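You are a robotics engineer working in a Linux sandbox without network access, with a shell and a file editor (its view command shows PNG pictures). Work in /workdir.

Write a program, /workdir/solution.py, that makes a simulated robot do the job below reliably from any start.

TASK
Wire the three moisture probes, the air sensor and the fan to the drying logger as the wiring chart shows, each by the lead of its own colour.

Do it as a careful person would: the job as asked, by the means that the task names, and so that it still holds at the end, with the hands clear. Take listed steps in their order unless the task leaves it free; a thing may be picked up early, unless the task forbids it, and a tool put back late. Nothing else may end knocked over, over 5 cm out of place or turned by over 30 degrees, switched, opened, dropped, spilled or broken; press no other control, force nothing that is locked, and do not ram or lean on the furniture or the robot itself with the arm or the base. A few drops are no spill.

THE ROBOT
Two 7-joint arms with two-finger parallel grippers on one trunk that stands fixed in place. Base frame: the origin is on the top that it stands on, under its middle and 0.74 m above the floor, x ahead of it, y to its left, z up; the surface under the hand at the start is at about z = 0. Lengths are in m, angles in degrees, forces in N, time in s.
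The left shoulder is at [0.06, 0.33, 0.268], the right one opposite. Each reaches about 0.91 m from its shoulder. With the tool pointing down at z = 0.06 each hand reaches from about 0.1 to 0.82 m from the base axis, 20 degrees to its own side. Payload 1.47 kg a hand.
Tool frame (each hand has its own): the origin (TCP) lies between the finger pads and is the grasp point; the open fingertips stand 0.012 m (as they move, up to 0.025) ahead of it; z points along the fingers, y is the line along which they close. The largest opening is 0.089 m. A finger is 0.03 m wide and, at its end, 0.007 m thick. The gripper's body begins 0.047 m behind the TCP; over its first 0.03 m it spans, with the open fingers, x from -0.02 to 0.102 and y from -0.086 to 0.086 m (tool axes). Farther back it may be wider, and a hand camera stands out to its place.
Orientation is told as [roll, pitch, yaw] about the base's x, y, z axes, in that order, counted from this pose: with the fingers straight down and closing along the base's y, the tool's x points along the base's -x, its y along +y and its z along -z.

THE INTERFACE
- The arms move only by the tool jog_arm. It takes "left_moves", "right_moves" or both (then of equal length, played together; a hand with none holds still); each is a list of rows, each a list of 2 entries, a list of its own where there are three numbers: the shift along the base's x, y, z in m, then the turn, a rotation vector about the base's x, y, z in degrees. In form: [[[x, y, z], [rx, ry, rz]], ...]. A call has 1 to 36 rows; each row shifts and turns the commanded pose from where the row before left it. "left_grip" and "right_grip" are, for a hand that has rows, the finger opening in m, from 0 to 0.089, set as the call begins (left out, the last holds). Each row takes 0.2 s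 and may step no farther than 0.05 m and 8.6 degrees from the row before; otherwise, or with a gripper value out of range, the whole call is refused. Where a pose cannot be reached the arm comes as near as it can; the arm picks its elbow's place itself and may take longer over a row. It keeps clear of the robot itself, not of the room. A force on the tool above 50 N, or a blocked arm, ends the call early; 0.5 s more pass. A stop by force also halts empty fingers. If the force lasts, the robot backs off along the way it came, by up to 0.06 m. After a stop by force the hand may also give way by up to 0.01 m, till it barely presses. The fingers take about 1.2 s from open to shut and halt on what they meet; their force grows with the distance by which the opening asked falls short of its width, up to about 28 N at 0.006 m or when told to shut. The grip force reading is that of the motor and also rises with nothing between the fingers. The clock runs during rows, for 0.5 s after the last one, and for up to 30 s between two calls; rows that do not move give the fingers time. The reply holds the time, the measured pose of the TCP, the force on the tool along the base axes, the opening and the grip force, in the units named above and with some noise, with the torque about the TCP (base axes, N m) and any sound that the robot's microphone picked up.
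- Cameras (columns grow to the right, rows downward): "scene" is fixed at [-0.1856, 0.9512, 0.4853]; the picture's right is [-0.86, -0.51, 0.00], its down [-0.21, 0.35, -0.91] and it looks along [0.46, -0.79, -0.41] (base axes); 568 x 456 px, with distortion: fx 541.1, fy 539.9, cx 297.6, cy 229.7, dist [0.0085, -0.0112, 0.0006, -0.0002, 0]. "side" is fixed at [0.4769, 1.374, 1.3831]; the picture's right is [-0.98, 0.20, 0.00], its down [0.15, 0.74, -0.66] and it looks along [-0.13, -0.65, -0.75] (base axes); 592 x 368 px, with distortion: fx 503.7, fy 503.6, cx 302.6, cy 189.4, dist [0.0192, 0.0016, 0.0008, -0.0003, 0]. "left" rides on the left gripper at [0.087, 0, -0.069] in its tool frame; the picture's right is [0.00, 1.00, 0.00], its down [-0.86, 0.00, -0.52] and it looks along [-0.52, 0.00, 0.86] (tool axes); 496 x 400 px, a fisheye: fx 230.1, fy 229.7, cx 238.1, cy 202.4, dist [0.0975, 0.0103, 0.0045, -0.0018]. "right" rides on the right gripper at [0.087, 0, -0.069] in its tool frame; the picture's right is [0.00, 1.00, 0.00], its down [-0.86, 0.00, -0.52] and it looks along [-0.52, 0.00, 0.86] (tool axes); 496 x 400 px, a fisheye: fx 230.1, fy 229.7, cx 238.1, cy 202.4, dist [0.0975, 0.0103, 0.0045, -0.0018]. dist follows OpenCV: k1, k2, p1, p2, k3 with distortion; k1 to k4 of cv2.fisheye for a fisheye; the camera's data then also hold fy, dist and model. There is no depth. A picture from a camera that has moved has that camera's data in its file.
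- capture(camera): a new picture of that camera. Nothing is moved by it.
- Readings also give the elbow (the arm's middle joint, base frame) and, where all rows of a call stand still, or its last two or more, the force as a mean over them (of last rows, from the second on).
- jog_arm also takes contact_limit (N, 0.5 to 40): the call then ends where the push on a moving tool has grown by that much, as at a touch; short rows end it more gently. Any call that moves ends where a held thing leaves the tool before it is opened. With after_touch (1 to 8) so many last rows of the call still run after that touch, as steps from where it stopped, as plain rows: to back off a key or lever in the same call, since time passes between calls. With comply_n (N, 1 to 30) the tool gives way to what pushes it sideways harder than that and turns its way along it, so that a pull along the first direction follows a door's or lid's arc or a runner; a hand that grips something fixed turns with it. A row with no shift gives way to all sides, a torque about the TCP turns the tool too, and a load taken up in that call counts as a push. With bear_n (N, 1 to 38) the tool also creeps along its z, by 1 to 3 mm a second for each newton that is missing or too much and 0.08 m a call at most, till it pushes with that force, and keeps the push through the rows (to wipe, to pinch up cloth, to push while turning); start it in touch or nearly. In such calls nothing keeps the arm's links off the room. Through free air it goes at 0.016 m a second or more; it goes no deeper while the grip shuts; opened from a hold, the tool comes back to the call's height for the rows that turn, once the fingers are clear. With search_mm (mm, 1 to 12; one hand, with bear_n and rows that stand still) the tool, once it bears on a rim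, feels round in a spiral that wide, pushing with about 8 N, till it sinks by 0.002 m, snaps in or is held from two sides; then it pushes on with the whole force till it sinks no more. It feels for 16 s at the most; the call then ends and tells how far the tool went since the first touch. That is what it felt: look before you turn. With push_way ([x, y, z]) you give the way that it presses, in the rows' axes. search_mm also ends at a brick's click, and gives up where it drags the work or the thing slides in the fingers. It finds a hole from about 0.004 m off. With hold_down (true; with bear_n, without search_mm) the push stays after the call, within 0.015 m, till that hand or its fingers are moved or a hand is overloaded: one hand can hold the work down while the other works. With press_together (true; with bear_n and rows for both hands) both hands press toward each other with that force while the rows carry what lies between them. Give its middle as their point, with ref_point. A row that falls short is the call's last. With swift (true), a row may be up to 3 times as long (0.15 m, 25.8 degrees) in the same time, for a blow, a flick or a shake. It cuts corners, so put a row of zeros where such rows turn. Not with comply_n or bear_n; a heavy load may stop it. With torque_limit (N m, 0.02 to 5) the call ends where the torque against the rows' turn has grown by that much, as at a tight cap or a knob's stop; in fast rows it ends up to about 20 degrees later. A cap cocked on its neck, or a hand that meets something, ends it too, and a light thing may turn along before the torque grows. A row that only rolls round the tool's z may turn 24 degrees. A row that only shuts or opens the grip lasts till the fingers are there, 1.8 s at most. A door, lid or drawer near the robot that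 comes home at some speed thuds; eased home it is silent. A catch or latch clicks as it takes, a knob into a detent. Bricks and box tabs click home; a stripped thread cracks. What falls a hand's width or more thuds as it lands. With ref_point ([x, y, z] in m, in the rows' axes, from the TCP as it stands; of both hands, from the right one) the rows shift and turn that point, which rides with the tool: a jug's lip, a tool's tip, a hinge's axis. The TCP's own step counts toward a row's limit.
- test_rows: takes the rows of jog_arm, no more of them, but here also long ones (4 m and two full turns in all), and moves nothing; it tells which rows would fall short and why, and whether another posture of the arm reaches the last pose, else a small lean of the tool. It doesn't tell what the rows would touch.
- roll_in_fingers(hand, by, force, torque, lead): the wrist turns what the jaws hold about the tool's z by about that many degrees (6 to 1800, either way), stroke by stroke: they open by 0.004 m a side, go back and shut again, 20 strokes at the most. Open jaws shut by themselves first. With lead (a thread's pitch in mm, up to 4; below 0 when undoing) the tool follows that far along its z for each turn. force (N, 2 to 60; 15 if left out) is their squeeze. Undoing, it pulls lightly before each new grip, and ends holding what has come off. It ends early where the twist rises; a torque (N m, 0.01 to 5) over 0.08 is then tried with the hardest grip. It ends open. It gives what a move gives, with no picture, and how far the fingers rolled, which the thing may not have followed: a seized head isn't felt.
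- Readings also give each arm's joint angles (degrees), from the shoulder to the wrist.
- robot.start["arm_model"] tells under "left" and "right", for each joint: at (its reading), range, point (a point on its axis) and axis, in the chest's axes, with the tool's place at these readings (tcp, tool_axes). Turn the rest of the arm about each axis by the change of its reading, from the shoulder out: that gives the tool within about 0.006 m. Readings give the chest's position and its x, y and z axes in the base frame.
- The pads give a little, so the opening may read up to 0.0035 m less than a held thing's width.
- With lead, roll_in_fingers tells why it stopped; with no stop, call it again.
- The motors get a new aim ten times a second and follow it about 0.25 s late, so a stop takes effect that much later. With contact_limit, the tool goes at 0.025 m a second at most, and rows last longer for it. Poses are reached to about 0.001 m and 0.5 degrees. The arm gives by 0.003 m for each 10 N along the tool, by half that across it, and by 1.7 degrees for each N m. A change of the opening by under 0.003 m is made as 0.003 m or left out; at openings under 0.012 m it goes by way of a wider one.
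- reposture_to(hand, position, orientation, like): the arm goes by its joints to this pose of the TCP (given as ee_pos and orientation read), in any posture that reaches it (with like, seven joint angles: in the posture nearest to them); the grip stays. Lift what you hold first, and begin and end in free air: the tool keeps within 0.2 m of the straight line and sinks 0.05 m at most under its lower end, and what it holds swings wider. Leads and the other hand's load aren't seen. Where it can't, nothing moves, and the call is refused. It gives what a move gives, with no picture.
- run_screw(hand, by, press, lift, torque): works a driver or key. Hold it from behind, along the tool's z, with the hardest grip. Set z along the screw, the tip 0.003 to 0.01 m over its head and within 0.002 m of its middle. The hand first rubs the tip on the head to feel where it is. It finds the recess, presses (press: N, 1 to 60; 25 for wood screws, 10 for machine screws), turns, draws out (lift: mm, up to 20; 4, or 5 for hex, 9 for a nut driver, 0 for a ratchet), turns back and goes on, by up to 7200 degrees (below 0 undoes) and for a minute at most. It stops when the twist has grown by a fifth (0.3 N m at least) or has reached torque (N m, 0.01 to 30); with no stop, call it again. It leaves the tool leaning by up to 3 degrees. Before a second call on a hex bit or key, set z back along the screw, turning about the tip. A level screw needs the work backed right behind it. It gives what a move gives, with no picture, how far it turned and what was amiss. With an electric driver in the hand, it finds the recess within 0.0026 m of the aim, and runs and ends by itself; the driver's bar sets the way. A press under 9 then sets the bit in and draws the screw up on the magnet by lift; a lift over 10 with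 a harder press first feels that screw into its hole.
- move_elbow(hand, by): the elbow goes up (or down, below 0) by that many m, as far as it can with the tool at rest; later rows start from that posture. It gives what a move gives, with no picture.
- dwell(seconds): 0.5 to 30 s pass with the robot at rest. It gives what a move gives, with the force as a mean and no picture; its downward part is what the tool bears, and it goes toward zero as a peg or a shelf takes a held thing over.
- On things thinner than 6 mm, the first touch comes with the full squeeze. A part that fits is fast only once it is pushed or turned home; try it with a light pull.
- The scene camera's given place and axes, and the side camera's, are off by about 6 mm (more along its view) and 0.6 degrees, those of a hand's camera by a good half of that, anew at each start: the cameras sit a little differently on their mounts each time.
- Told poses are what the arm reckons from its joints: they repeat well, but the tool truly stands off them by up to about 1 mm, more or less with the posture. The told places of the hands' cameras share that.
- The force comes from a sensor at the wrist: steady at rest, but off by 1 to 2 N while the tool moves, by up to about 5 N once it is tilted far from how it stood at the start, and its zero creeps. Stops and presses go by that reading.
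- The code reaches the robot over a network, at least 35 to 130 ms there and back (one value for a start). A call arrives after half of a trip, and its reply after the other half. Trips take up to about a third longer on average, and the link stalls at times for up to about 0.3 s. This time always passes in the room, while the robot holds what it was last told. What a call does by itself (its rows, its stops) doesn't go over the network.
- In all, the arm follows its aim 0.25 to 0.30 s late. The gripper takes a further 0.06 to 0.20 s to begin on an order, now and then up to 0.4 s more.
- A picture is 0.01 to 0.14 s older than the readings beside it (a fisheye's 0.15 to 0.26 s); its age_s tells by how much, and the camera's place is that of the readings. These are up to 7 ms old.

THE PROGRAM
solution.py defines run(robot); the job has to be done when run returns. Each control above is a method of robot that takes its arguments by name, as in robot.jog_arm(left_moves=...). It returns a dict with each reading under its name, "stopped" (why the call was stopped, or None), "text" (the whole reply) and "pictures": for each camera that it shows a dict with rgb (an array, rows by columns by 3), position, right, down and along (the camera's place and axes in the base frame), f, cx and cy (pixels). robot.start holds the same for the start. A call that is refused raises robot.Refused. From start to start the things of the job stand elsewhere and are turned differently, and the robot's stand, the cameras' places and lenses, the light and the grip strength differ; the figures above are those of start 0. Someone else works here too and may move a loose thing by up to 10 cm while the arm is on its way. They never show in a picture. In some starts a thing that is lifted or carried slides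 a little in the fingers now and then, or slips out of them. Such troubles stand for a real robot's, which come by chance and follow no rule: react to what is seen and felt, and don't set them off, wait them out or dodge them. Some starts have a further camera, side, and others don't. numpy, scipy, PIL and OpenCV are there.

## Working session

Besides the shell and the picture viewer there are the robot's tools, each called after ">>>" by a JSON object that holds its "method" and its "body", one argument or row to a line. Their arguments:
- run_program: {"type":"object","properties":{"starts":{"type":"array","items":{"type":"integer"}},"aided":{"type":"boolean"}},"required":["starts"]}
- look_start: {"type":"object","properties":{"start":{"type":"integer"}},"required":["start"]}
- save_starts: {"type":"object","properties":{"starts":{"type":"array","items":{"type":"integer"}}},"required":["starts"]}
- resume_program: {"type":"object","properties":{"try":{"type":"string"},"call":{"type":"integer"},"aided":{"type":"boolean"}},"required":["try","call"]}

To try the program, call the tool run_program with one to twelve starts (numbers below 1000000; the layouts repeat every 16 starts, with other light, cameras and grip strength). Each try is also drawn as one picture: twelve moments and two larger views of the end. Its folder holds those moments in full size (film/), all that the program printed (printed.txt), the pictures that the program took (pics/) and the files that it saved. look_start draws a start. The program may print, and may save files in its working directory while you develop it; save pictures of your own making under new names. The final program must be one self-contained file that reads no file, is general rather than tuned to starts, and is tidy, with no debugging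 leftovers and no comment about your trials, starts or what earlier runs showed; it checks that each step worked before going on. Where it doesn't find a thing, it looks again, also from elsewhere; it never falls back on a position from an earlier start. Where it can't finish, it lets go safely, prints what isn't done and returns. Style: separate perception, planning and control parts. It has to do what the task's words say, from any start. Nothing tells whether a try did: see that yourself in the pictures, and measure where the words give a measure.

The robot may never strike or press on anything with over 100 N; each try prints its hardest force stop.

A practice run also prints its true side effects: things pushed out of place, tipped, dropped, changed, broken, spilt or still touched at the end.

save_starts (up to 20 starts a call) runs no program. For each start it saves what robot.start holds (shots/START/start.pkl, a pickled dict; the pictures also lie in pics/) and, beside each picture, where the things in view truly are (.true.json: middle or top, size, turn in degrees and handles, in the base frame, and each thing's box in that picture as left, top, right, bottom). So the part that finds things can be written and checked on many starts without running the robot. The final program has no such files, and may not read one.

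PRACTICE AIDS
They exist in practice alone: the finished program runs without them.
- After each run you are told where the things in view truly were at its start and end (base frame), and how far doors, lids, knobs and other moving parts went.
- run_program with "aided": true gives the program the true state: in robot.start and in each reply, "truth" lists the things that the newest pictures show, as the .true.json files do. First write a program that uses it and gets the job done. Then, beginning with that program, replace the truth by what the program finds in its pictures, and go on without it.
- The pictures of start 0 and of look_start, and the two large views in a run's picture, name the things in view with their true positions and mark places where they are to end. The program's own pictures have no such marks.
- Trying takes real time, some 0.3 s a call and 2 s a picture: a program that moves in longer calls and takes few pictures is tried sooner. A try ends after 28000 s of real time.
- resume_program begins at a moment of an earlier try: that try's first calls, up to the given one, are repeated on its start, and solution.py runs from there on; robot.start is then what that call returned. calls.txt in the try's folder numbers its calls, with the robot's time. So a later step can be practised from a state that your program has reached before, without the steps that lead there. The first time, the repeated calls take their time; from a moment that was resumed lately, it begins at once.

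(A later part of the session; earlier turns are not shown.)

```bash
cd /workdir && cat src/job.py
```

```text
# ----------------------------------------------------------------------------
# The job
# ----------------------------------------------------------------------------
MOST_MOVES = 40
SURVEY_SHIFTS = ((0.0, 0.0), (0.04, 0.1), (-0.07, -0.1))  # ahead, left: other places to look from


class Job:
    def __init__(self, robot):
        self.rig = Rig(robot)
        self.arms = [Arm(self.rig, side) for side in ("left", "right")]
        self.at_work = sorted(self.arms, key=lambda arm: -arm.outward * arm.aim.p[1])
        self.bench, self.table, self.tried = None, None, []

    # Looking

    def park(self, but=None):
        for arm in [arm for arm in self.at_work if arm is not but]:
            arm.travel(tool_pose([COLUMN_LANE, 0.8 * arm.outward, 0.4], 10.0 * arm.outward))
        self.at_work = [but] if but else []

    def look(self, arm):
        picture = self.rig.robot.capture(camera=arm.side)["pictures"][arm.side]
        return View(picture, arm.side, arm.width, arm.mount)

    def look_from(self, stations):
        """Views from those of the (arm, pose) stations that can be reached."""
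        views = []
        for arm in sorted(self.arms, key=lambda arm: arm not in self.at_work):
            poses = [pose for owner, pose in stations if owner is arm]
            while poses:
                poses.sort(key=lambda pose: -np.linalg.norm(pose.p - arm.aim.p))
                pose = poses.pop()
                try:
                    self.park(but=arm)
                    arm.travel(pose)
                    views.append(self.look(arm))
                except Setback as setback:
                    print(f"A view is left out: {setback}.")
        return views

    def station(self, ahead, left, height, lean):
        """A pose to look from, with the arm that is best placed for it."""
        pose = tool_pose(self.bench.row.point(ahead, left, height), self.bench.row.yaw, lean)
        return max(self.arms, key=lambda arm: arm.outward * pose.p[1] + 0.24 * (arm in self.at_work)), pose

    def find_sockets(self):
        views = []
        for _, shift in SURVEY_SHIFTS:
            views += self.look_from([(arm, tool_pose([0.30, arm.outward * y + shift / 2, TRAVEL_HEIGHT], 0.0, 20.0))
                                     for arm in self.arms for y in (0.6, 0.4, 0.2, 0.0)])
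            holes = locate_holes(views)[0]
            if len(holes) < 3:
                continue
            row, stations = fit_row(holes)[0], []
            for arm in self.arms:
                outward = arm.outward * row.local(holes)[:, 1]
                inner, outer = max(outward.min(), -0.15), max(outward.max() + 0.06, 0.0)
                for k, place in enumerate(np.linspace(inner, outer, max(3, round((outer - inner) / 0.12)))):
                    stations.append((arm, tool_pose(row.point(-0.1, arm.outward * place - shift / 2, 0.14), row.yaw + 18.0 * (-1) ** k, 20.0)))
            views += self.look_from(stations)
            holes, mounts = locate_holes(views)
            row = fit_row(holes)[0]
            sockets = name_sockets(views, row, holes)
            if sockets_complete(sockets):
                for arm in self.arms:
                    arm.mount = mounts.get(arm.side, arm.mount)
                self.bench = Bench(row, sockets, [arm.chain.shoulder for arm in self.arms])
                return
        raise Setback("the sockets were not all found")

    def read_wiring(self):
        bench = self.bench
        for ahead, left in itertools.product((-0.03, -0.09), (-0.16, -0.06, -0.26, 0.06, 0.18)):
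            for view in self.look_from([self.station(ahead, bench.middle + left, 0.34, 50.0)]):
                wiring = read_chart(view, bench.row, bench.logger)
                if wiring:
                    for socket in bench.sockets:
                        socket.lead = socket.device
                    for colour, socket in wiring.items():
                        socket.lead = colour
                    return
        raise Setback("the wiring chart could not be read")

    def survey(self, ahead, left):
        """Looks over the whole table, and checks on the plugs that are in."""
        bench = self.bench
        pictures = [Shares(view) for view in self.look_from(
            [self.station(ahead - 0.02, bench.middle + left + offset, 0.24, -15.0) for offset in (-0.5, -0.25, 0.0, 0.25, 0.5)])]
        if not pictures:
            raise Setback("the table could not be looked at")
        self.table = Table(bench, pictures)
        for socket in [socket for socket in bench.sockets if socket.state != "empty"]:
            seen = seating(nearest_picture(pictures, socket.mouth), bench.row, socket)
            if seen != "home" and self.may_be_out(socket):
                for view in self.look_from([self.station(-0.02, bench.left_of(socket.mouth), TRAVEL_HEIGHT, -15.0)]):
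                    seen = seating(Shares(view), bench.row, socket)
                if seen != "home":
                    socket.state = seen
                    self.table = Table(bench, pictures)

    def may_be_out(self, socket):
        """Other cables can hide a plug that snapped home, so it takes a second sign to doubt it."""
        free_ends = sum(end.state == "empty" for end in self.bench.ends(socket.lead))
        return (socket.state != "home" or any("pop" in sound for sound in self.rig.sounds)
                or len(self.table.loose_plugs(socket.lead)) > free_ends)

    # Handling

    def take_plug(self, move):
        """Looks at the plug from close by and grips it. Tells how much higher than planned the hand holds it."""
        arm = move.arm
        shares = Shares(self.look(arm))
        plug = fit_plug(shares, move.colour, move.plug.centre, 10, move.plug.yaw + np.arange(-16, 17, 8))
        if move.colour == "black":  # it merges with its own shadow
            plug = centred(shares, plug)
        grasp = hand_on_plug(plug.centre, plug.yaw, move.lean)
        if plug.score < LEAST_SCORE or not hand_clear(self.bench, [grasp], margin=0.0):
            raise Setback(f"the {move.colour} plug is not where it was seen")
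        arm.settle(grasp.at_height(HOVER))
        higher = arm.touch_down(grasp)
        if higher > 0.008:
            raise Setback(f"something lies under the fingers at the {move.colour} plug")
        arm.grip(PLUG_WIDTHS[0], 0.02)
        return higher

    def reach_socket(self, move):
        if all(move.arm.jog(move.grasp, limit=3.0, rest=3) for _ in range(2)):
            raise Setback(f"something is in the way at the {move.colour} lead's socket")
        move.arm.check_arrival()

    def lay(self, arm, down):
        """Carries what the hand holds to a place on the table."""
        arm.creep(level_carry(self.bench, arm.aim, down) or [arm.aim.raised_to(TRAVEL_HEIGHT), down.at_height(TRAVEL_HEIGHT)], 5.0)
        arm.touch_down(down)

    def plug_in(self, move):
        arm, row = move.arm, self.bench.row
        higher = self.take_plug(move)
        last_end = all(end.state != "empty" for end in self.bench.ends(move.colour) if end is not move.socket)
        if higher > (0.0045 if last_end else 0.0025) or arm.width > PLUG_WIDTHS[1]:
            raise Setback(f"the {move.colour} plug is not held squarely")
        arm.creep([arm.aim.at_height(HOVER), *move.path[1:]], 5.0)
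        at_mouth = hand_at_socket(row, move.socket, 0.0, move.lean).shifted(higher * UP)
        arm.settle(at_mouth.shifted(-STAND_OFF * row.ahead))
        Insertion(arm, row, move.socket, at_mouth).seat(hand_behind_plug(row, move.socket, move.lean))

    def shift(self, move):
        self.take_plug(move)
        self.lay(move.arm, move.path[-1])

    def stow(self, move):
        self.take_plug(move)
        move.arm.creep([move.arm.aim.at_height(HOVER), *move.path[1:-1]], 5.0)
        move.arm.touch_down(move.path[-1])

    def unplug(self, move):
        arm = move.arm
        self.reach_socket(move)
        arm.grip(*PLUG_WIDTHS)
        if arm.jog(move.path[0], step=0.002, rest=3) or arm.width < PLUG_WIDTHS[0]:
            raise Setback(f"the {move.colour} plug did not come out")
        move.socket.state = "empty"
        self.lay(arm, move.path[-1])

    def tow(self, move):
        arm = move.arm
        arm.settle(move.grasp.at_height(HOVER))
        if arm.touch_down(move.grasp) > 0.01:
            raise Setback(f"something lies under the fingers at the {move.colour} cable")
        arm.grip(*CABLE_WIDTHS)
        arm.creep(move.path, 4.0)

    def press(self, move):
        self.reach_socket(move)
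        row = self.bench.row
        Insertion(move.arm, row, move.socket, hand_behind_plug(row, move.socket, move.lean)).push_from_behind()

    def put_down(self, move, snagged):
        """Lays what the hand holds on the table: on a clear place, else right below or where it came from."""
        arm = move.arm
        if move.plug and not snagged:
            for place in Planner(self.table, self.arms, self.tried).laying_places(arm, move)[:2]:
                with suppress(Setback):
                    return self.lay(arm, place)
        below = tool_pose([*arm.aim.p[:2], move.grasp.p[2]], to_angles(arm.aim.R)[2], move.lean)
        for place in (below, below.shifted(-0.06 * self.bench.row.ahead), move.grasp):
            with suppress(Setback):
                if hand_clear(self.bench, subdivide([arm.aim, place.at_height(arm.aim.p[2]), place]), margin=0.0):
                    arm.jog(place.at_height(arm.aim.p[2]), limit=5.0)
                    if arm.touch_down(place) < 0.04:
                        return
        if not snagged and all(end.state == "empty" for end in self.bench.ends(move.colour)):
            with suppress(Setback):  # the arm is cornered, and a lead that is free at both ends can ride through a change of posture
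                arm.travel(move.grasp.at_height(HOVER), move.grasp)
                arm.touch_down(move.grasp)

    def perform(self, move):
        arm = move.arm
        try:
            self.park(but=arm)
            arm.jog(grip=OPENING, rest=1)
            arm.travel(move.grasp.at_height(HOVER), move.grasp, *move.path)
            {"plug in": self.plug_in, "press": self.press, "unplug": self.unplug,
             "shift": self.shift, "stow": self.stow, "tow": self.tow}[move.kind](move)
        except Setback as setback:
            print(f"Trying again: {setback}.")
            if arm.holds_something and (move.socket is None or move.socket.state == "empty"):
                self.put_down(move, isinstance(setback, Snag))
        self.tried.append(move)
        arm.let_go()

    def wire(self):
        self.park()
        self.find_sockets()
        self.read_wiring()
        in_vain = 0
        for _ in range(MOST_MOVES):
            self.survey(*SURVEY_SHIFTS[in_vain])
            if not self.bench.open_leads():
                return
            move = Planner(self.table, self.arms, self.tried).best_move()
            in_vain = 0 if move else in_vain + 1
            if in_vain == len(SURVEY_SHIFTS):
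                raise Setback("no way was found to take hold of the remaining leads")
            if move:
                self.perform(move)


def run(robot):
    job = Job(robot)
    try:
        job.wire()
    except Setback as setback:
        print(f"Giving up: {setback}.")
    try:
        job.park()
    except Setback as setback:
        print(f"The hands are not parked: {setback}.")
    undone = job.bench.open_leads() if job.bench and job.table else COLOURS
    print(f"Not wired: the {', '.join(undone)} lead(s)." if undone else "All five leads are plugged in as the chart shows.")
```

```bash
cd /workdir && cat src/head.py src/kinem.py src/see1.py
```

```text
"""Wires the moisture probes, the air sensor and the fan to the drying logger.

The hand cameras find the sockets, read the wiring chart and map the leads. Then, move by move, the
program looks over the table, picks the cheapest next move (plug an end in, or first make a lead
easier to take), carries it out by feel, and looks again until every plug is seen to be home.
"""
import itertools
import math
from contextlib import suppress
from dataclasses import dataclass, replace

import cv2
import numpy as np
from scipy import ndimage
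from scipy.optimize import least_squares
from scipy.spatial.transform import Rotation

# ----------------------------------------------------------------------------
# Geometry and kinematics
# ----------------------------------------------------------------------------
FINGERS_DOWN = np.diag([-1.0, 1.0, -1.0])
UP = np.array([0.0, 0.0, 1.0])
WRIST_TO_TCP = 0.247


def from_angles(roll, pitch, yaw):
    return Rotation.from_euler("xyz", [roll, pitch, yaw], degrees=True).as_matrix() @ FINGERS_DOWN


def to_angles(axes):
    return Rotation.from_matrix(axes @ FINGERS_DOWN).as_euler("xyz", degrees=True)


def turn_between(start, end):
    """Rotation vector (degrees, base axes) that takes one set of axes to another."""
    return Rotation.from_matrix(end @ start.T).as_rotvec(degrees=True)


def turned(vector_deg):
    return Rotation.from_rotvec(vector_deg, degrees=True).as_matrix()


def heading(yaw):
    return np.array([math.cos(math.radians(yaw)), math.sin(math.radians(yaw)), 0.0])


def wrap(angle):
    return (angle + 180.0) % 360.0 - 180.0


@dataclass
class Pose:
    p: np.ndarray
    R: np.ndarray

    def shifted(self, by):
        return Pose(self.p + np.asarray(by, float), self.R)

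    def at_height(self, z):
        return Pose(np.array([self.p[0], self.p[1], z]), self.R)

    def raised_to(self, z):
        return self.at_height(max(z, self.p[2]))

    def towards(self, other, share):
        return Pose(self.p + share * (other.p - self.p), turned(share * turn_between(self.R, other.R)) @ self.R)

    def swung(self, pivot, turn):
        return Pose(pivot + turned(turn) @ (self.p - pivot), turned(turn) @ self.R)

    def place(self, points):
        return np.asarray(points) @ self.R.T + self.p


def tool_pose(position, yaw=0.0, lean=0.0):
    """Fingers down, the camera behind the heading `yaw`, the hand leaning back by `lean`."""
    return Pose(np.array(position, float), from_angles(0.0, -lean, yaw))


def subdivide(corners, step=0.04, turn=8.0):
    """Poses along the straight legs between the corners, without the first corner."""
    poses = []
    for a, b in zip(corners, corners[1:]):
        n = max(1, math.ceil(np.linalg.norm(b.p - a.p) / step), math.ceil(np.linalg.norm(turn_between(a.R, b.R)) / turn))
        poses += [a.towards(b, k / n) for k in range(1, n + 1)]
    return poses


def distances(points, start, end):
    """From points to the line between start and end."""
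    share = np.clip((points - start) @ (end - start) / np.sum((end - start) ** 2), 0.0, 1.0)
    return np.linalg.norm(points - start - share[..., None] * (end - start), axis=-1)


class Chain:
    """One arm's joints. Angles are in radians; the methods work on many postures at once."""

    def __init__(self, start, side):
        model = start["arm_model"][side]
        chest, axes = np.array(start["chest position"]), np.array(start["chest axes"])
        self.rest = np.radians(model["at"])
        self.low, self.high = np.radians(model["range"]).T
        self.points = np.array(model["point"]) @ axes + chest
        self.axes = np.array(model["axis"]) @ axes
        self.axes /= np.linalg.norm(self.axes, axis=1, keepdims=True)
        self.tcp = np.array(model["tcp"]) @ axes + chest
        self.tool = (np.array(model["tool_axes"]) @ axes).T
        self.cross = np.cross(np.eye(3), self.axes[:, None, :])
        self.shoulder = self.points[0]
        other = self.shoulder * [1, -1, 1]
        self.poles = [(self.shoulder * [1, 1, 0], self.shoulder + 0.03 * UP), (other * [1, 1, 0], other),  # the columns
                      (other, other + [0.05, 0.09 * np.sign(other[1]), 0.29]),  # the parked arm
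                      (np.array([-0.1, 0.0, 0.0]), np.array([-0.2, 0.0, 0.9])), (np.zeros(3), 0.25 * UP)]  # the mast, the trunk
        self.seeds = np.random.default_rng(0).uniform(-1, 1, (160, 7)) * [1.8, 0.8, 1.4, 0.8, 3.0, 1.2, 3.0]
        self.seeds[:, 3] += 2.2

    def forward(self, q):
        n = len(q)
        R, t = np.tile(np.eye(3), (n, 1, 1)), np.zeros((n, 3))
        points, axes = np.empty((n, 7, 3)), np.empty((n, 7, 3))
        for i, K in enumerate(self.cross):
            points[:, i], axes[:, i] = R @ self.points[i] + t, R @ self.axes[i]
            angle = (q[:, i] - self.rest[i])[:, None, None]
            R = R @ (np.eye(3) + np.sin(angle) * K + (1 - np.cos(angle)) * (K @ K))
            t = points[:, i] - R @ self.points[i]
        return R @ self.tcp + t, R @ self.tool, points, axes

    def solve(self, position, orientation, q, rounds=25):
        """The postures next to q that reach the pose(s), and which of them do."""
        margin = math.radians(5.0)
        q = np.clip(q, self.low + margin, self.high - margin)
        for k in range(rounds + 1):
            p, R, points, axes = self.forward(q)
            twist = Rotation.from_matrix(orientation @ R.transpose(0, 2, 1)).as_rotvec()
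            error = np.hstack([position - p, 0.3 * twist])
            size = np.linalg.norm(error, axis=1)
            if k == rounds or size.max() < 1e-4:
                return q, size < 5e-4
            J = np.concatenate([np.cross(axes, p[:, None] - points), 0.3 * axes], axis=2)
            step = (J @ np.linalg.solve(J.transpose(0, 2, 1) @ J + 1e-4 * np.eye(6), error[..., None]))[..., 0]
            step *= np.minimum(1.0, 0.5 / (np.abs(step).max(axis=1, keepdims=True) + 1e-9))
            q = np.clip(q + step, self.low + margin, self.high - margin)

    def awkwardness(self, q):
        """Grows as the elbow sinks, a joint nears its stop, the wrist straightens or the arm nears the robot itself."""
        p, R, points, _ = self.forward(q)
        room = np.degrees(np.minimum(q - self.low, self.high - q))
        comfort = np.array([50.0, 25.0, 50.0, 12.0, 20.0, 20.0, 25.0])
        stops = (np.clip(1 - room / comfort, 0, 1) ** 2).sum(axis=1)
        elbow = np.clip(self.shoulder[2] + 0.29 - points[:, 3, 2], 0, None)
        forearm = np.stack([points[:, 3], points[:, 4], p - WRIST_TO_TCP * R[:, :, 2]])
        crowding = np.clip(0.225 - np.min([distances(forearm, *pole) for pole in self.poles], axis=(0, 1)), 0, None) / 0.045
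        straight = np.clip(1 - np.abs(q[:, 5]) / 0.3, 0, 1)
        return 2.0 * stops + 6.0 * elbow + 0.6 * straight + crowding ** 2 + 0.1 * q[:, 2] ** 2 + 0.2 * (q[:, 5] < 0)

    def eased(self, pose, q, stride):
        """Each posture swivelled by at most `stride` to wherever it is least awkward."""
        p, _, points, axes = self.forward(q)
        swivel = np.linalg.svd(np.concatenate([np.cross(axes, p[:, None] - points), axes], axis=2))[0][:, :, 6]
        tries, reached = self.solve(pose.p, pose.R, np.vstack([q, q + stride * swivel, q - stride * swivel]), 4)
        cost = np.where(reached, self.awkwardness(tries), np.inf).reshape(3, -1)
        cost[1:] += 0.1 * stride
        best, each = cost.argmin(axis=0), np.arange(len(q))
        return tries.reshape(3, -1, 7)[best, each], cost[best, each]

    def postures(self, pose):
        """Distinct postures for a pose."""
        q, reached = self.solve(pose.p, pose.R, self.seeds, 30)
        q = q[reached]
        for stride in (0.4, 0.2) if len(q) else ():
            q = self.eased(pose, q, stride)[0]
        return q[np.unique(np.round(q / 0.35), axis=0, return_index=True)[1]]

    def track(self, poses, q):
        """From one of the postures q at poses[0], the least awkward smooth run through all: (run, cost)."""
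        if not len(q):
            return None, np.inf
        runs, worst = q[:, None], self.awkwardness(q)
        total = worst.copy()
        for pose in poses[1:]:
            q, cost = self.eased(pose, self.solve(pose.p, pose.R, runs[:, -1], 6)[0], 0.15)
            jump = np.abs(q - runs[:, -1]).max(axis=1)
            keep = np.isfinite(cost) & (jump < 0.6)
            if not keep.any():
                return None, np.inf
            runs = np.concatenate([runs, q[:, None]], axis=1)[keep]
            worst, total = np.maximum(worst, cost)[keep], (total + cost + jump)[keep]
        score = 0.5 * worst + 0.5 * total / len(poses)
        return runs[score.argmin()], score.min()

    def route(self, poses):
        """The best smooth run through the poses, with a free choice of the first posture: (run, cost)."""
        ahead, cost = self.track(poses, self.postures(poses[0]))
        if cost < 0.6:
            return ahead, cost
        back, back_cost = self.track(poses[::-1], self.postures(poses[-1]))
        return (back[::-1], back_cost) if back_cost < cost else (ahead, cost)


# ----------------------------------------------------------------------------
# Perception: cameras
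# ----------------------------------------------------------------------------
FINGERTIP_ROW = 24  # pixels below the picture's centre at which the fingers begin
PALM_ROW = 140


def white_balanced(rgb):
    """Takes out a warm or cold cast: most of what a hand camera sees is as red as it is blue."""
    lit = rgb[rgb[..., 1] > 40.0] + 1.0
    warmth = math.sqrt(np.median(lit[:, 0] / lit[:, 2])) if len(lit) else 1.0
    return rgb * np.array([1.0 / warmth, 1.0, warmth], np.float32)


class View:
    """A hand camera's picture. `mount` corrects the told place (m) and axes (degrees), in camera axes."""

    def __init__(self, picture, side, opening, mount):
        self.rgb = white_balanced(np.asarray(picture["rgb"], np.float32))
        self.side, self.opening = side, opening
        self.told_place = np.array(picture["position"], float)
        self.told_axes = Rotation.from_matrix(np.array([picture["right"], picture["down"], picture["along"]]).T).as_matrix()
        self.focal = np.array([picture["f"], picture["fy"]], float)
        self.centre = np.array([picture["cx"], picture["cy"]], float)
        self.lens = np.array(picture["dist"], float)
        self.remount(mount)

    def remount(self, mount):
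        self.place = self.told_place + self.told_axes @ mount[:3]
        self.axes = self.told_axes @ turned(mount[3:])

    def project(self, points):
        local = (np.asarray(points) - self.place) @ self.axes
        across = np.hypot(local[..., 0], local[..., 1]) + 1e-12
        angle = np.arctan2(across, local[..., 2])
        radius = angle * np.polyval([*self.lens[::-1], 1.0], angle ** 2)
        return local[..., :2] * (radius / across)[..., None] * self.focal + self.centre

    def rays(self, pixels):
        flat = (np.asarray(pixels, float) - self.centre) / self.focal
        radius = np.linalg.norm(flat, axis=-1) + 1e-12
        angle = radius
        for _ in range(12):
            angle = radius / np.polyval([*self.lens[::-1], 1.0], angle ** 2)
        return np.concatenate([flat * (np.sin(angle) / radius)[..., None], np.cos(angle)[..., None]], -1) @ self.axes.T

    def onto(self, pixels, point, normal=UP):
        rays = self.rays(pixels)
        return self.place + rays * (((point - self.place) @ normal) / (rays @ normal))[..., None]

    def shows(self, pixels):
        """Which pixels lie in the picture and are not taken up by the gripper."""
        u, v = np.moveaxis(pixels - self.centre, -1, 0)
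        inside = (pixels >= 2).all(-1) & (pixels[..., 0] < self.rgb.shape[1] - 3) & (np.hypot(u, v) < 1.15 * self.focal[0])
        between_fingers = (np.abs(u) < 900 * self.opening - 4) & (v < PALM_ROW)
        return inside & ((v < FINGERTIP_ROW) | between_fingers)

    def sample(self, points):
        """The colours at a grid of points, and which of the points are in sight."""
        pixels = self.project(points).astype(np.float32)
        return cv2.remap(self.rgb, pixels[..., 0], pixels[..., 1], cv2.INTER_LINEAR), self.shows(pixels)


def grid(origin, across, down, columns, rows):
    return origin + np.asarray(columns)[None, :, None] * across + np.asarray(rows)[:, None, None] * down


def disc(radius):
    return cv2.getStructuringElement(cv2.MORPH_ELLIPSE, (2 * radius + 1, 2 * radius + 1))


# ----------------------------------------------------------------------------
# Perception: the devices and their sockets
# ----------------------------------------------------------------------------
COLOURS = ("red", "blue", "yellow", "white", "black")
SOCKET_HEIGHT = 0.045
CHART_LEAN = math.radians(22.0)


@dataclass
class Row:
    """The line of the devices' front faces; `ahead` points into the sockets."""
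    origin: np.ndarray
    yaw: float

    @property
    def ahead(self):
        return heading(self.yaw)

    @property
    def left(self):
        return heading(self.yaw + 90.0)

    def local(self, points):
        return (np.asarray(points) - self.origin) @ np.array([self.ahead, self.left, UP]).T

    def point(self, ahead, left, height):
        return self.origin + ahead * self.ahead + left * self.left + height * UP


def hole_marks(view, ahead):
    """Pixels of the round dark marks that have a socket's size on a face across `ahead`."""
    value = cv2.GaussianBlur(view.rgb.max(axis=2), (0, 0), 0.7) + 4.0
    darkness = 1.0 - value / cv2.morphologyEx(value, cv2.MORPH_CLOSE, disc(9))
    labels = ndimage.label(darkness > 0.3)[0]
    marks = []
    for index, box in enumerate(ndimage.find_objects(labels), 1):
        weight = np.where(labels[box] == index, darkness[box], 0.0)
        if not 8 <= np.count_nonzero(weight) <= 300 or weight.max() < 0.42:
            continue
        weight = np.clip(weight - 0.5 * weight.max(), 0.0, None)
        rows, columns = np.nonzero(weight)
        pixels = np.column_stack([columns + box[1].start, rows + box[0].start]).astype(float)
        mark = np.average(pixels, axis=0, weights=weight[rows, columns])
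        ray = view.rays(mark)
        if len(pixels) < 6 or ray[2] > -0.2 or ray @ ahead < 0.4 or not view.shows(mark + [0, 5]):
            continue
        middle = view.onto(mark, SOCKET_HEIGHT * UP)
        radii = 2 * np.sqrt(np.linalg.eigvalsh(np.cov(view.onto(pixels, middle, ahead).T, bias=True))[1:])
        angles = np.linspace(0, 2 * np.pi, 16, endpoint=False)[None, :, None]
        ring = view.sample(middle + 0.008 * (np.cos(angles) * np.cross(UP, ahead) + np.sin(angles) * UP))[0].max(axis=2)
        if 0.002 < radii[0] and radii[1] < min(0.0052, 1.6 * radii[0]) and ring.min() > 0.72 * ring.max():
            marks.append(mark)
    return marks


def fit_row(points):
    """The line across the robot's front on which most of the points lie, and which of them do."""
    best = np.zeros(len(points), bool)
    for yaw in np.arange(-20.0, 20.1, 0.5):
        depth = points @ heading(yaw)
        near = np.abs(depth[:, None] - depth) < 0.007
        if near.sum(axis=1).max() > best.sum():
            best = near[near.sum(axis=1).argmax()]
    slope, x = np.polyfit(points[best, 1], points[best, 0], 1)
    return Row(np.array([x, 0.0, 0.0]), -math.degrees(math.atan(slope))), best


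def locate_holes(views):
    """Sockets seen in several views, from left to right, and both cameras' mounts, fitted together."""
    sightings = [(view, mark) for view in views for mark in hole_marks(view, heading(0.0))]
    if len(sightings) < 6:
        return np.empty((0, 3)), {}
    points = np.array([view.onto(mark, SOCKET_HEIGHT * UP) for view, mark in sightings])
    row, on_row = fit_row(points)
    along = row.local(points)[:, 1]
    order = [i for i in np.argsort(-along) if on_row[i]]
    groups = [g for g in np.split(order, np.flatnonzero(np.diff(along[order]) < -0.012) + 1) if len(g) > 1]
    seen = [(sightings[i], hole) for hole, group in enumerate(groups) for i in group]
    sides = sorted({view.side for view in views})

    def unpack(x):
        return dict(zip(sides, x[:6 * len(sides)].reshape(-1, 6))), x[6 * len(sides):].reshape(-1, 3)

    def misfit(x):
        mounts, holes = unpack(x)
        for view in views:
            view.remount(mounts[view.side])
        slips = [(view.project(holes[hole]) - mark) / 0.4 for (view, mark), hole in seen]
        priors = [mount / [0.003, 0.003, 0.006, 0.35, 0.35, 0.35] for mount in mounts.values()]
        line = holes[:, 0] - np.polyval(np.polyfit(holes[:, 1], holes[:, 0], 1), holes[:, 1])
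        return np.concatenate([*slips, *priors, line / 0.0007, (holes[:, 2] - SOCKET_HEIGHT) / 0.0007])

    if len(groups) < 3:
        return np.empty((0, 3)), {}
    first = np.concatenate([np.zeros(6 * len(sides)), *(points[group].mean(axis=0) for group in groups)])
    best = least_squares(misfit, first, loss="soft_l1", x_scale="jac", max_nfev=25).x
    misfit(best)
    mounts, holes = unpack(best)
    return holes, mounts
```

```bash
cd /workdir && cat src/see2.py src/see3.py src/see4.py
```

```text
@dataclass(eq=False)
class Socket:
    mouth: np.ndarray
    device: str
    label: np.ndarray = None
    lead: str = None
    state: str = "empty"  # "empty", "partly" or "home"


def face_patch(views, row, mouth, half_width, low, high):
    """The face round a socket, at 0.5 mm a pixel, from the nearest view that shows it whole."""
    points = grid(mouth, -row.left, UP, np.arange(-half_width, half_width, 0.0005), np.arange(high, low, -0.0005))
    for view in sorted(views, key=lambda view: np.linalg.norm(view.place - mouth) + abs((view.place - mouth) @ row.left)):
        patch, shown = view.sample(points)
        if shown.all():
            return patch
    return None


def name_sockets(views, row, holes):
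    """Each hole with its device: "logger" or the device's colour."""
    sockets = []
    for mouth in holes:
        face, lettering = face_patch(views, row, mouth, 0.012, -0.013, -0.007), face_patch(views, row, mouth, 0.021, 0.010, 0.037)
        if face is None or lettering is None:
            continue
        red, green, blue = np.median(face, axis=(0, 1)) + 5.0
        if red > 1.7 * green:
            device = "red"
        elif blue > 1.7 * red:
            device = "blue"
        elif min(red, green) > 2.0 * blue:
            device = "yellow"
        elif np.count_nonzero(np.linalg.norm(holes - mouth, axis=1) < 0.065) > 1:
            device = "logger"
        else:
            device = "black" if np.median(lettering[..., 1]) < 0.75 * green else "white"
        sockets.append(Socket(mouth, device, glyph(lettering) if device == "logger" else None))
    return [socket for socket in sockets if socket.device != "logger" or socket.label is not None]


def sockets_complete(sockets):
    return sorted(socket.device for socket in sockets) == sorted(COLOURS + ("logger",) * len(COLOURS))


# ----------------------------------------------------------------------------
# Perception: the wiring chart
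# ----------------------------------------------------------------------------
def glyph(patch):
    """The dark lettering in the middle of a patch, cut out and scaled to a height of 24 pixels."""
    grey = patch.mean(axis=2)
    paper, ink = np.percentile(grey, [65, 2])
    darkness = np.clip((paper - grey) / max(paper - ink, 0.2 * paper), 0.0, 1.0)
    labels, count = ndimage.label(darkness > 0.5)
    height = len(grey)
    letters = [index for index, (rows, _) in enumerate(ndimage.find_objects(labels), 1)
               if 0.35 * height < rows.stop - rows.start < 0.95 * height]
    if not letters:
        return None
    cut = darkness[ndimage.find_objects(np.isin(labels, letters).astype(int))[0]]
    return cv2.resize(cut, (max(4, round(24 * cut.shape[1] / cut.shape[0])), 24), interpolation=cv2.INTER_AREA)


def likeness(a, b):
    flat = [cv2.GaussianBlur(cv2.resize(g, (24, 24)), (0, 0), 1.2).ravel() for g in (a, b)]
    return np.corrcoef(*flat)[0, 1] - 0.5 * abs(math.log(a.shape[1] / b.shape[1]))


def terminal_dots(sheet):
    """The evenly spaced column of round dots in which the chart's lines end, from the top down."""
    value = sheet.max(axis=2)
    dark = (value < 0.66 * cv2.morphologyEx(value, cv2.MORPH_CLOSE, disc(15))).astype(np.uint8)
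    _, _, stats, middles = cv2.connectedComponentsWithStats(cv2.morphologyEx(dark, cv2.MORPH_OPEN, disc(6)))
    dots = middles[(stats[:, 2:4].max(axis=1) < 30)]
    best, column = 6.0, None
    for top in dots:
        for bottom in dots:
            drop = bottom - top
            if 120 < drop[1] < 220 and abs(drop[0]) < 0.25 * drop[1]:
                gaps = np.linalg.norm(np.linspace(top, bottom, len(COLOURS))[:, None] - dots, axis=2)
                if gaps.min(axis=1).max() < best:
                    best, column = gaps.min(axis=1).max(), dots[gaps.argmin(axis=1)]
    return column


def line_evidence(patch):
    """How much a stretch of one of the chart's lines looks like each of COLOURS."""
    red, green, blue = np.moveaxis(patch / np.percentile(patch, 80, axis=(0, 1)), -1, 0)
    kinds = [red > 1.6 * np.maximum(green, blue), blue > 1.35 * red, green > 1.5 * blue, np.maximum(red, blue) < 0.42]
    shares = [np.median(kind.sum(axis=0)) for kind in kinds]
    return shares[:3] + [3.0 - max(shares), shares[3]]


def read_chart(view, row, logger):
    """The logger's socket for each lead's colour, or None where the picture doesn't settle it."""
    upward = math.cos(CHART_LEAN) * UP + math.sin(CHART_LEAN) * row.ahead
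    middle = row.point(0.23, row.local(view.place)[1], 0.17)
    sheet, shown = view.sample(grid(middle, -row.left, -upward, np.arange(-0.35, 0.35, 0.001), np.arange(-0.2, 0.2, 0.001)))
    sheet[~shown] = 0.0
    dots = terminal_dots(sheet)
    if dots is None:
        return None
    down = (dots[-1] - dots[0]) / (len(dots) - 1) / 41.0

    def beside(dot, near, far, half_height):
        pixels = grid(dot, np.array([1.0, 0.0]), down, np.arange(near, far), np.arange(-half_height, half_height + 1))
        return cv2.remap(sheet, pixels.astype(np.float32), None, cv2.INTER_LINEAR)

    lines = np.array([line_evidence(beside(dot, -42, -26, 11)) for dot in dots])
    entries = [glyph(beside(dot, 18, 80, 19)) for dot in dots]
    if any(entry is None for entry in entries):
        return None
    matches = np.array([[likeness(entry, socket.label) for socket in logger] for entry in entries])
    colours, targets = lines.argmax(axis=1), matches.argmax(axis=1)
    ranked = np.sort(matches, axis=1)
    if len(set(colours)) < len(dots) or len(set(targets)) < len(dots) or (ranked[:, -1] - ranked[:, -2]).min() < 0.08:
        return None
    return {COLOURS[colour]: logger[target] for colour, target in zip(colours, targets)}


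# ----------------------------------------------------------------------------
# Perception: the leads on the table
# ----------------------------------------------------------------------------
BODY_RADIUS, BODY_LENGTH = 0.00725, 0.030
PIN_LENGTH = {colour: 0.0095 if colour == "black" else 0.030 for colour in COLOURS}
TINTS = {"red": (1.0, 0.03), "yellow": (0.36, -0.81), "blue": (-0.21, 0.58)}  # log red/green, blue/green over the table's
LIGHTNESS = {"white": 0.52, "black": -0.7}
BARE = len(COLOURS)
CLEAN, AMONG_CABLES, COVERED = range(3)
LEAST_SCORE = 0.6


class Shares:
    """A view taken apart: for each pixel, how much of each lead's colour it holds and whether it is bare table."""

    def __init__(self, view):
        self.view = view
        logs = np.log(cv2.GaussianBlur(view.rgb, (0, 0), 0.6) + 6.0)
        smooth = cv2.GaussianBlur(logs, (0, 0), 1.5)
        greenness = smooth[..., 1] - (smooth[..., 0] + smooth[..., 2]) / 2
        table = (greenness > 0.07) & (greenness < 0.22) & (np.abs(smooth[..., 0] - smooth[..., 2]) < 0.25)
        weight = cv2.erode(table.astype(np.float32), disc(2))[..., None]
        sums = cv2.resize(np.dstack([logs * weight, weight]), None, fx=0.25, fy=0.25, interpolation=cv2.INTER_AREA)
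        sums = cv2.GaussianBlur(sums, (0, 0), 3) + 0.02 * cv2.GaussianBlur(sums, (0, 0), 12) + 1e-4 * sums.mean(axis=(0, 1))
        logs -= cv2.resize(sums[..., :3] / (sums[..., 3:] + 1e-12), logs.shape[1::-1])
        tint, lightness = logs[..., [0, 2]] - logs[..., 1:2], logs[..., 1]
        strength = np.linalg.norm(tint, axis=2)
        layers = {}
        for colour, pure in TINTS.items():
            along = tint @ pure / np.linalg.norm(pure)
            layers[colour] = np.where(along > 0.86 * strength, along / np.linalg.norm(pure), 0.0)
        tinted = np.clip((np.max(list(layers.values()), axis=0) - 0.3) / 0.15, 0.0, 1.0)
        for colour, pure in LIGHTNESS.items():
            layers[colour] = (1.0 - tinted) * lightness / pure
        colours = np.clip(np.dstack([layers[colour] for colour in COLOURS]), 0.0, 1.0)
        bare = (colours.max(axis=2) < 0.45) & (cv2.GaussianBlur(strength, (0, 0), 1.0) < 0.11)
        self.layers = np.dstack([colours, bare]).astype(np.float32)

    def at(self, points):
        """The shares at a grid of points (all zero where out of sight)."""
        pixels = self.view.project(points).astype(np.float32)
        shares = cv2.remap(self.layers, pixels[..., 0], pixels[..., 1], cv2.INTER_LINEAR)
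        return shares * self.view.shows(pixels)[..., None]

    def around(self, centre, yaw, along, across):
        """The shares on a level patch in a plug's own axes, given in millimetres."""
        return self.at(grid(centre, heading(yaw) / 1000, heading(yaw + 90) / 1000, along, across))


@dataclass
class Plug:
    colour: str
    centre: np.ndarray  # of its body
    yaw: float  # the way its pin points
    score: float
    clutter: int = CLEAN


def plug_template(colour):
    """Weighted marks (along, across, layer, weight) that add up to about 1 on a plug."""
    own, black = COLOURS.index(colour), COLOURS.index("black")
    parts = [(range(-13, 16, 2), (-5, -2, 2, 5), own, 0.75),
             (range(-13, 16, 4), (-12, -10, 10, 12), own, -0.45),
             ((-20, -18, 19, 21), (-6, 6), own, -0.25),
             ((-20, -18), (-1, 1), black, 0.15),
             ((-30, -34, -38), (0,), own, 0.15),
             ((28, 32, 36), (0,), own, -0.15)]
    return np.array([(a, n, layer, weight / len(along) / len(across))
                     for along, across, layer, weight in parts for a in along for n in across])


def fit_plug(shares, colour, centre, reach, yaws):
    """The plug that fits best within `reach` millimetres of a point."""
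    marks, half = plug_template(colour), reach + 45
    span = np.arange(-half, half + 1)
    patch = shares.around(centre, 0.0, span, span)
    layers = marks[:, 2].astype(int)
    best, yaws = np.zeros(2), np.asarray(yaws, float)
    for shifts, turns in ((np.arange(-reach, reach + 1, 2.0), None), (np.arange(-2, 2.1, 0.5), np.arange(-8, 8.1, 2.0))):
        yaws = yaws if turns is None else yaw + turns
        places = (best[0] + shifts + 1j * (best[1] + shifts[:, None])).ravel()
        spots = places[:, None, None] + np.exp(1j * np.radians(yaws))[:, None] * (marks[:, 0] + 1j * marks[:, 1])
        scores = np.zeros(spots.shape[:2])
        for layer in set(layers):
            some = spots[..., layers == layer]
            scores += ndimage.map_coordinates(patch[..., layer], [some.imag + half, some.real + half], order=1) @ marks[layers == layer, 3]
        place, turn = np.unravel_index(scores.argmax(), scores.shape)
        best, yaw = np.array([places[place].real, places[place].imag]), yaws[turn]
    return Plug(colour, centre + np.append(best, 0.0) / 1000, wrap(yaw), scores.max())


def centred(shares, plug):
    """The plug, shifted along its axis to lie between the two ends of its outline, which a slanted view draws apart."""
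    across, along, shifts = np.array([-5.5, -4.5, 4.5, 5.5]), np.arange(-40, 40.1, 0.5), np.arange(-10, 10.1, 0.5)
    sight = plug.centre - shares.view.place
    ends = 500 * BODY_LENGTH + abs(sight @ heading(plug.yaw) / sight[2]) * np.sqrt((1000 * BODY_RADIUS) ** 2 - across ** 2)
    own = shares.around(plug.centre, plug.yaw, along, across)[..., COLOURS.index(plug.colour)]
    edges = ndimage.gaussian_filter1d(own, 2.0, axis=1, order=1)
    fits = sum(np.interp(shifts - end, along, edge) - np.interp(shifts + end, along, edge) for end, edge in zip(ends, edges))
    return replace(plug, centre=plug.centre + shifts[fits.argmax()] / 1000 * heading(plug.yaw))


def clutter_at(shares, plug):
    """Whether the fingers can take a plug cleanly, only from above other cables, or not at all."""
    own = COLOURS.index(plug.colour)
    foreign = [layer for layer in range(BARE) if layer != own]
    body = shares.around(plug.centre, plug.yaw, np.arange(-11, 13), np.arange(-4, 5))
    if np.count_nonzero(body[..., foreign].max(axis=2) > 0.55) > 12:
        return COVERED
    clutter = CLEAN
    for side in (-1, 1):
        flank = shares.around(plug.centre, plug.yaw, np.arange(-19, 13), side * np.arange(7, 24))
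        flank[:5, :, [own, COLOURS.index("black")]] = 0.0
        taken = (flank[..., :BARE].max(axis=2) > 0.6).astype(np.uint8)
        if cv2.erode(taken, disc(4), borderValue=0).any():
            return COVERED
        if np.count_nonzero(taken[:13]) > 12:
            clutter = AMONG_CABLES
    return clutter


def solid_cells(layers, colour, cell):
    """The cells of a map at which something as thick as a plug's body has this colour, the likeliest first."""
    own, core = layers[..., COLOURS.index(colour)], disc(round(0.006 / cell))
    solid = cv2.filter2D(own, -1, core / core.sum()) - 0.5 * cv2.blur(own, (19, 19))
    solid[cv2.blur(layers[..., BARE], (35, 35)) < 0.25] = 0.0
    cells = []
    while len(cells) < 12 and solid.max() > 0.42:
        cells.append(np.unravel_index(solid.argmax(), solid.shape))
        cv2.circle(solid, cells[-1][::-1], 9, 0.0, -1)
    return cells


def protrusion(shares, row, socket):
    """How far the body of the socket's plug stands out from the face, or None where none is in it."""
    behind = np.arange(0.075, 0.008, -0.001)
    edges = shares.at(grid(socket.mouth, -row.ahead, row.left, behind, (-0.0045, 0.0045)))[..., COLOURS.index(socket.lead)]
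    body = ndimage.binary_opening(ndimage.binary_closing(edges.min(axis=0) > 0.45, np.ones(7)), np.ones(9))
    if not body.any():
        return None
    sight = socket.mouth - BODY_LENGTH * row.ahead - shares.view.place
    return behind[body.argmax()] - 0.8 * BODY_RADIUS * abs(sight @ row.ahead / sight[2])


def seating(shares, row, socket):
    out = protrusion(shares, row, socket)
    return "empty" if out is None else "partly" if out > BODY_LENGTH + 0.009 else "home"


def nearest_picture(pictures, point):
    return min(pictures, key=lambda shares: np.linalg.norm(shares.view.place - point))


# ----------------------------------------------------------------------------
# Perception: the model of the bench
# ----------------------------------------------------------------------------
DEVICE_SIZES = {"red": (0.052, 0.09), "blue": (0.052, 0.09), "yellow": (0.060, 0.09), "logger": (0.042, 0.09),
                "white": (0.032, 0.15), "black": (0.048, 0.18)}  # room taken to each side of a socket, height
COLUMN_RADIUS = 0.07
CELL = 0.002


class Bench:
    """What stands on the table: the devices, the plugs in their sockets and the arms' columns."""

    def __init__(self, row, sockets, columns):
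        self.row, self.sockets, self.columns = row, sockets, columns
        self.logger = [socket for socket in sockets if socket.device == "logger"]
        self.middle = np.mean([self.left_of(socket.mouth) for socket in self.logger])

    def left_of(self, point):
        return self.row.local(point)[1]

    def ends(self, colour):
        return [socket for socket in self.sockets if socket.lead == colour]

    def open_leads(self):
        return [colour for colour in COLOURS if any(socket.state != "home" for socket in self.ends(colour))]

    def occupied(self, points, margin=0.0, plugs=True):
        ahead, left, height = np.moveaxis(self.row.local(points), -1, 0)
        taken = (ahead > 0.14) & (height < 0.36)
        for socket in self.sockets:
            half_width, top = DEVICE_SIZES[socket.device]
            aside = np.abs(left - self.left_of(socket.mouth)) - margin
            taken |= (ahead > -margin) & (aside < half_width) & (height < top + margin)
            if plugs and socket.state != "empty":
                taken |= (ahead > -0.055 - margin) & (aside < BODY_RADIUS) & (height < SOCKET_HEIGHT + BODY_RADIUS + margin)
        for column in self.columns:
            taken |= (np.linalg.norm(points[..., :2] - column[:2], axis=-1) < COLUMN_RADIUS + margin) & (height < 0.34)
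        return taken

    def hides(self, view, points):
        """Which points on the table a view cannot see for what stands there."""
        rise = (view.place - points) / (view.place[2] - points[..., 2:])
        return np.any([self.occupied(points + height * rise, 0.002) for height in (0.0, 0.02, 0.04, 0.075, 0.12, 0.16)], axis=0)


class Table:
    """The table in front of the devices as a set of views shows it: a map and the loose plugs."""

    def __init__(self, bench, pictures):
        self.bench, self.pictures = bench, pictures
        row = bench.row
        self.points = grid(row.point(0.0, bench.middle, 0.003), row.left, row.ahead,
                           np.arange(-0.66, 0.66, CELL), np.arange(-0.32, 0.04, CELL))
        self.layers = np.zeros((*self.points.shape[:2], BARE + 1), np.float32)
        nearest = np.full(self.points.shape[:2], np.inf)
        for shares in pictures:
            view = shares.view
            distance = np.linalg.norm(self.points - view.place, axis=2)
            better = (distance < nearest) & view.shows(view.project(self.points))
            better[better] = ~bench.hides(view, self.points[better])
            self.layers[better], nearest[better] = shares.at(self.points)[better], distance[better]
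        self.plugs = {colour: self.loose_plugs(colour) for colour in bench.open_leads()}

    def loose_plugs(self, colour):
        found = []
        for cell in solid_cells(self.layers, colour, CELL):
            shares = nearest_picture(self.pictures, self.points[cell])
            plug = fit_plug(shares, colour, np.append(self.points[cell][:2], BODY_RADIUS), 12, np.arange(0, 360, 12))
            if plug.score > LEAST_SCORE and not self.bench.hides(shares.view, plug.centre):
                plug.clutter = clutter_at(shares, plug)
                found.append(plug)
        found.sort(key=lambda plug: -plug.score)
        return [plug for k, plug in enumerate(found) if all(np.linalg.norm(plug.centre - other.centre) > 0.013 for other in found[:k])]

    def litter(self, leaving=None):
        """A coarse grid of places for a plug's body, and how littered each is once the lead `leaving` is lifted."""
        clear = self.layers[..., BARE]
        if leaving:
            clear = np.maximum(clear, cv2.dilate(self.layers[..., COLOURS.index(leaving)], disc(2)) > 0.4)
        litter = cv2.GaussianBlur(1.0 - clear, (0, 0), sigmaX=0.02 / CELL, sigmaY=0.022 / CELL)
        places = self.points[::5, ::5].reshape(-1, 3)
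        return places + (BODY_RADIUS - places[:, 2:]) * UP, litter[::5, ::5].ravel()

    def cable_spots(self, colour):
        """Places, with the cable's direction, where a lead's cable lies straight and alone."""
        own = self.layers[..., COLOURS.index(colour)]
        others = np.delete(self.layers[..., :BARE], COLOURS.index(colour), axis=2).max(axis=2) > 0.7
        alone = (cv2.blur(others.astype(np.float32), (17, 17)) < 0.01) & (cv2.blur(self.layers[..., BARE], (17, 17)) > 0.6)
        spots = []
        for row, column in np.argwhere(alone & (own > 0.45))[::3]:
            cells = np.argwhere(own[max(row - 8, 0):row + 9, max(column - 8, 0):column + 9] > 0.35)
            if len(cells) < 20 or min(row, column) < 8:
                continue
            spreads, directions = np.linalg.eigh(np.cov(CELL * cells.T))
            if spreads[0] < 0.002 ** 2 and spreads[1] > 0.008 ** 2:
                shift = CELL * (cells.mean(axis=0) - 8) @ [self.bench.row.ahead, self.bench.row.left]
                yaw = self.bench.row.yaw + math.degrees(math.atan2(directions[1, 1], directions[0, 1]))
                spots.append((self.points[row, column] + shift, yaw))
        return spots
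```

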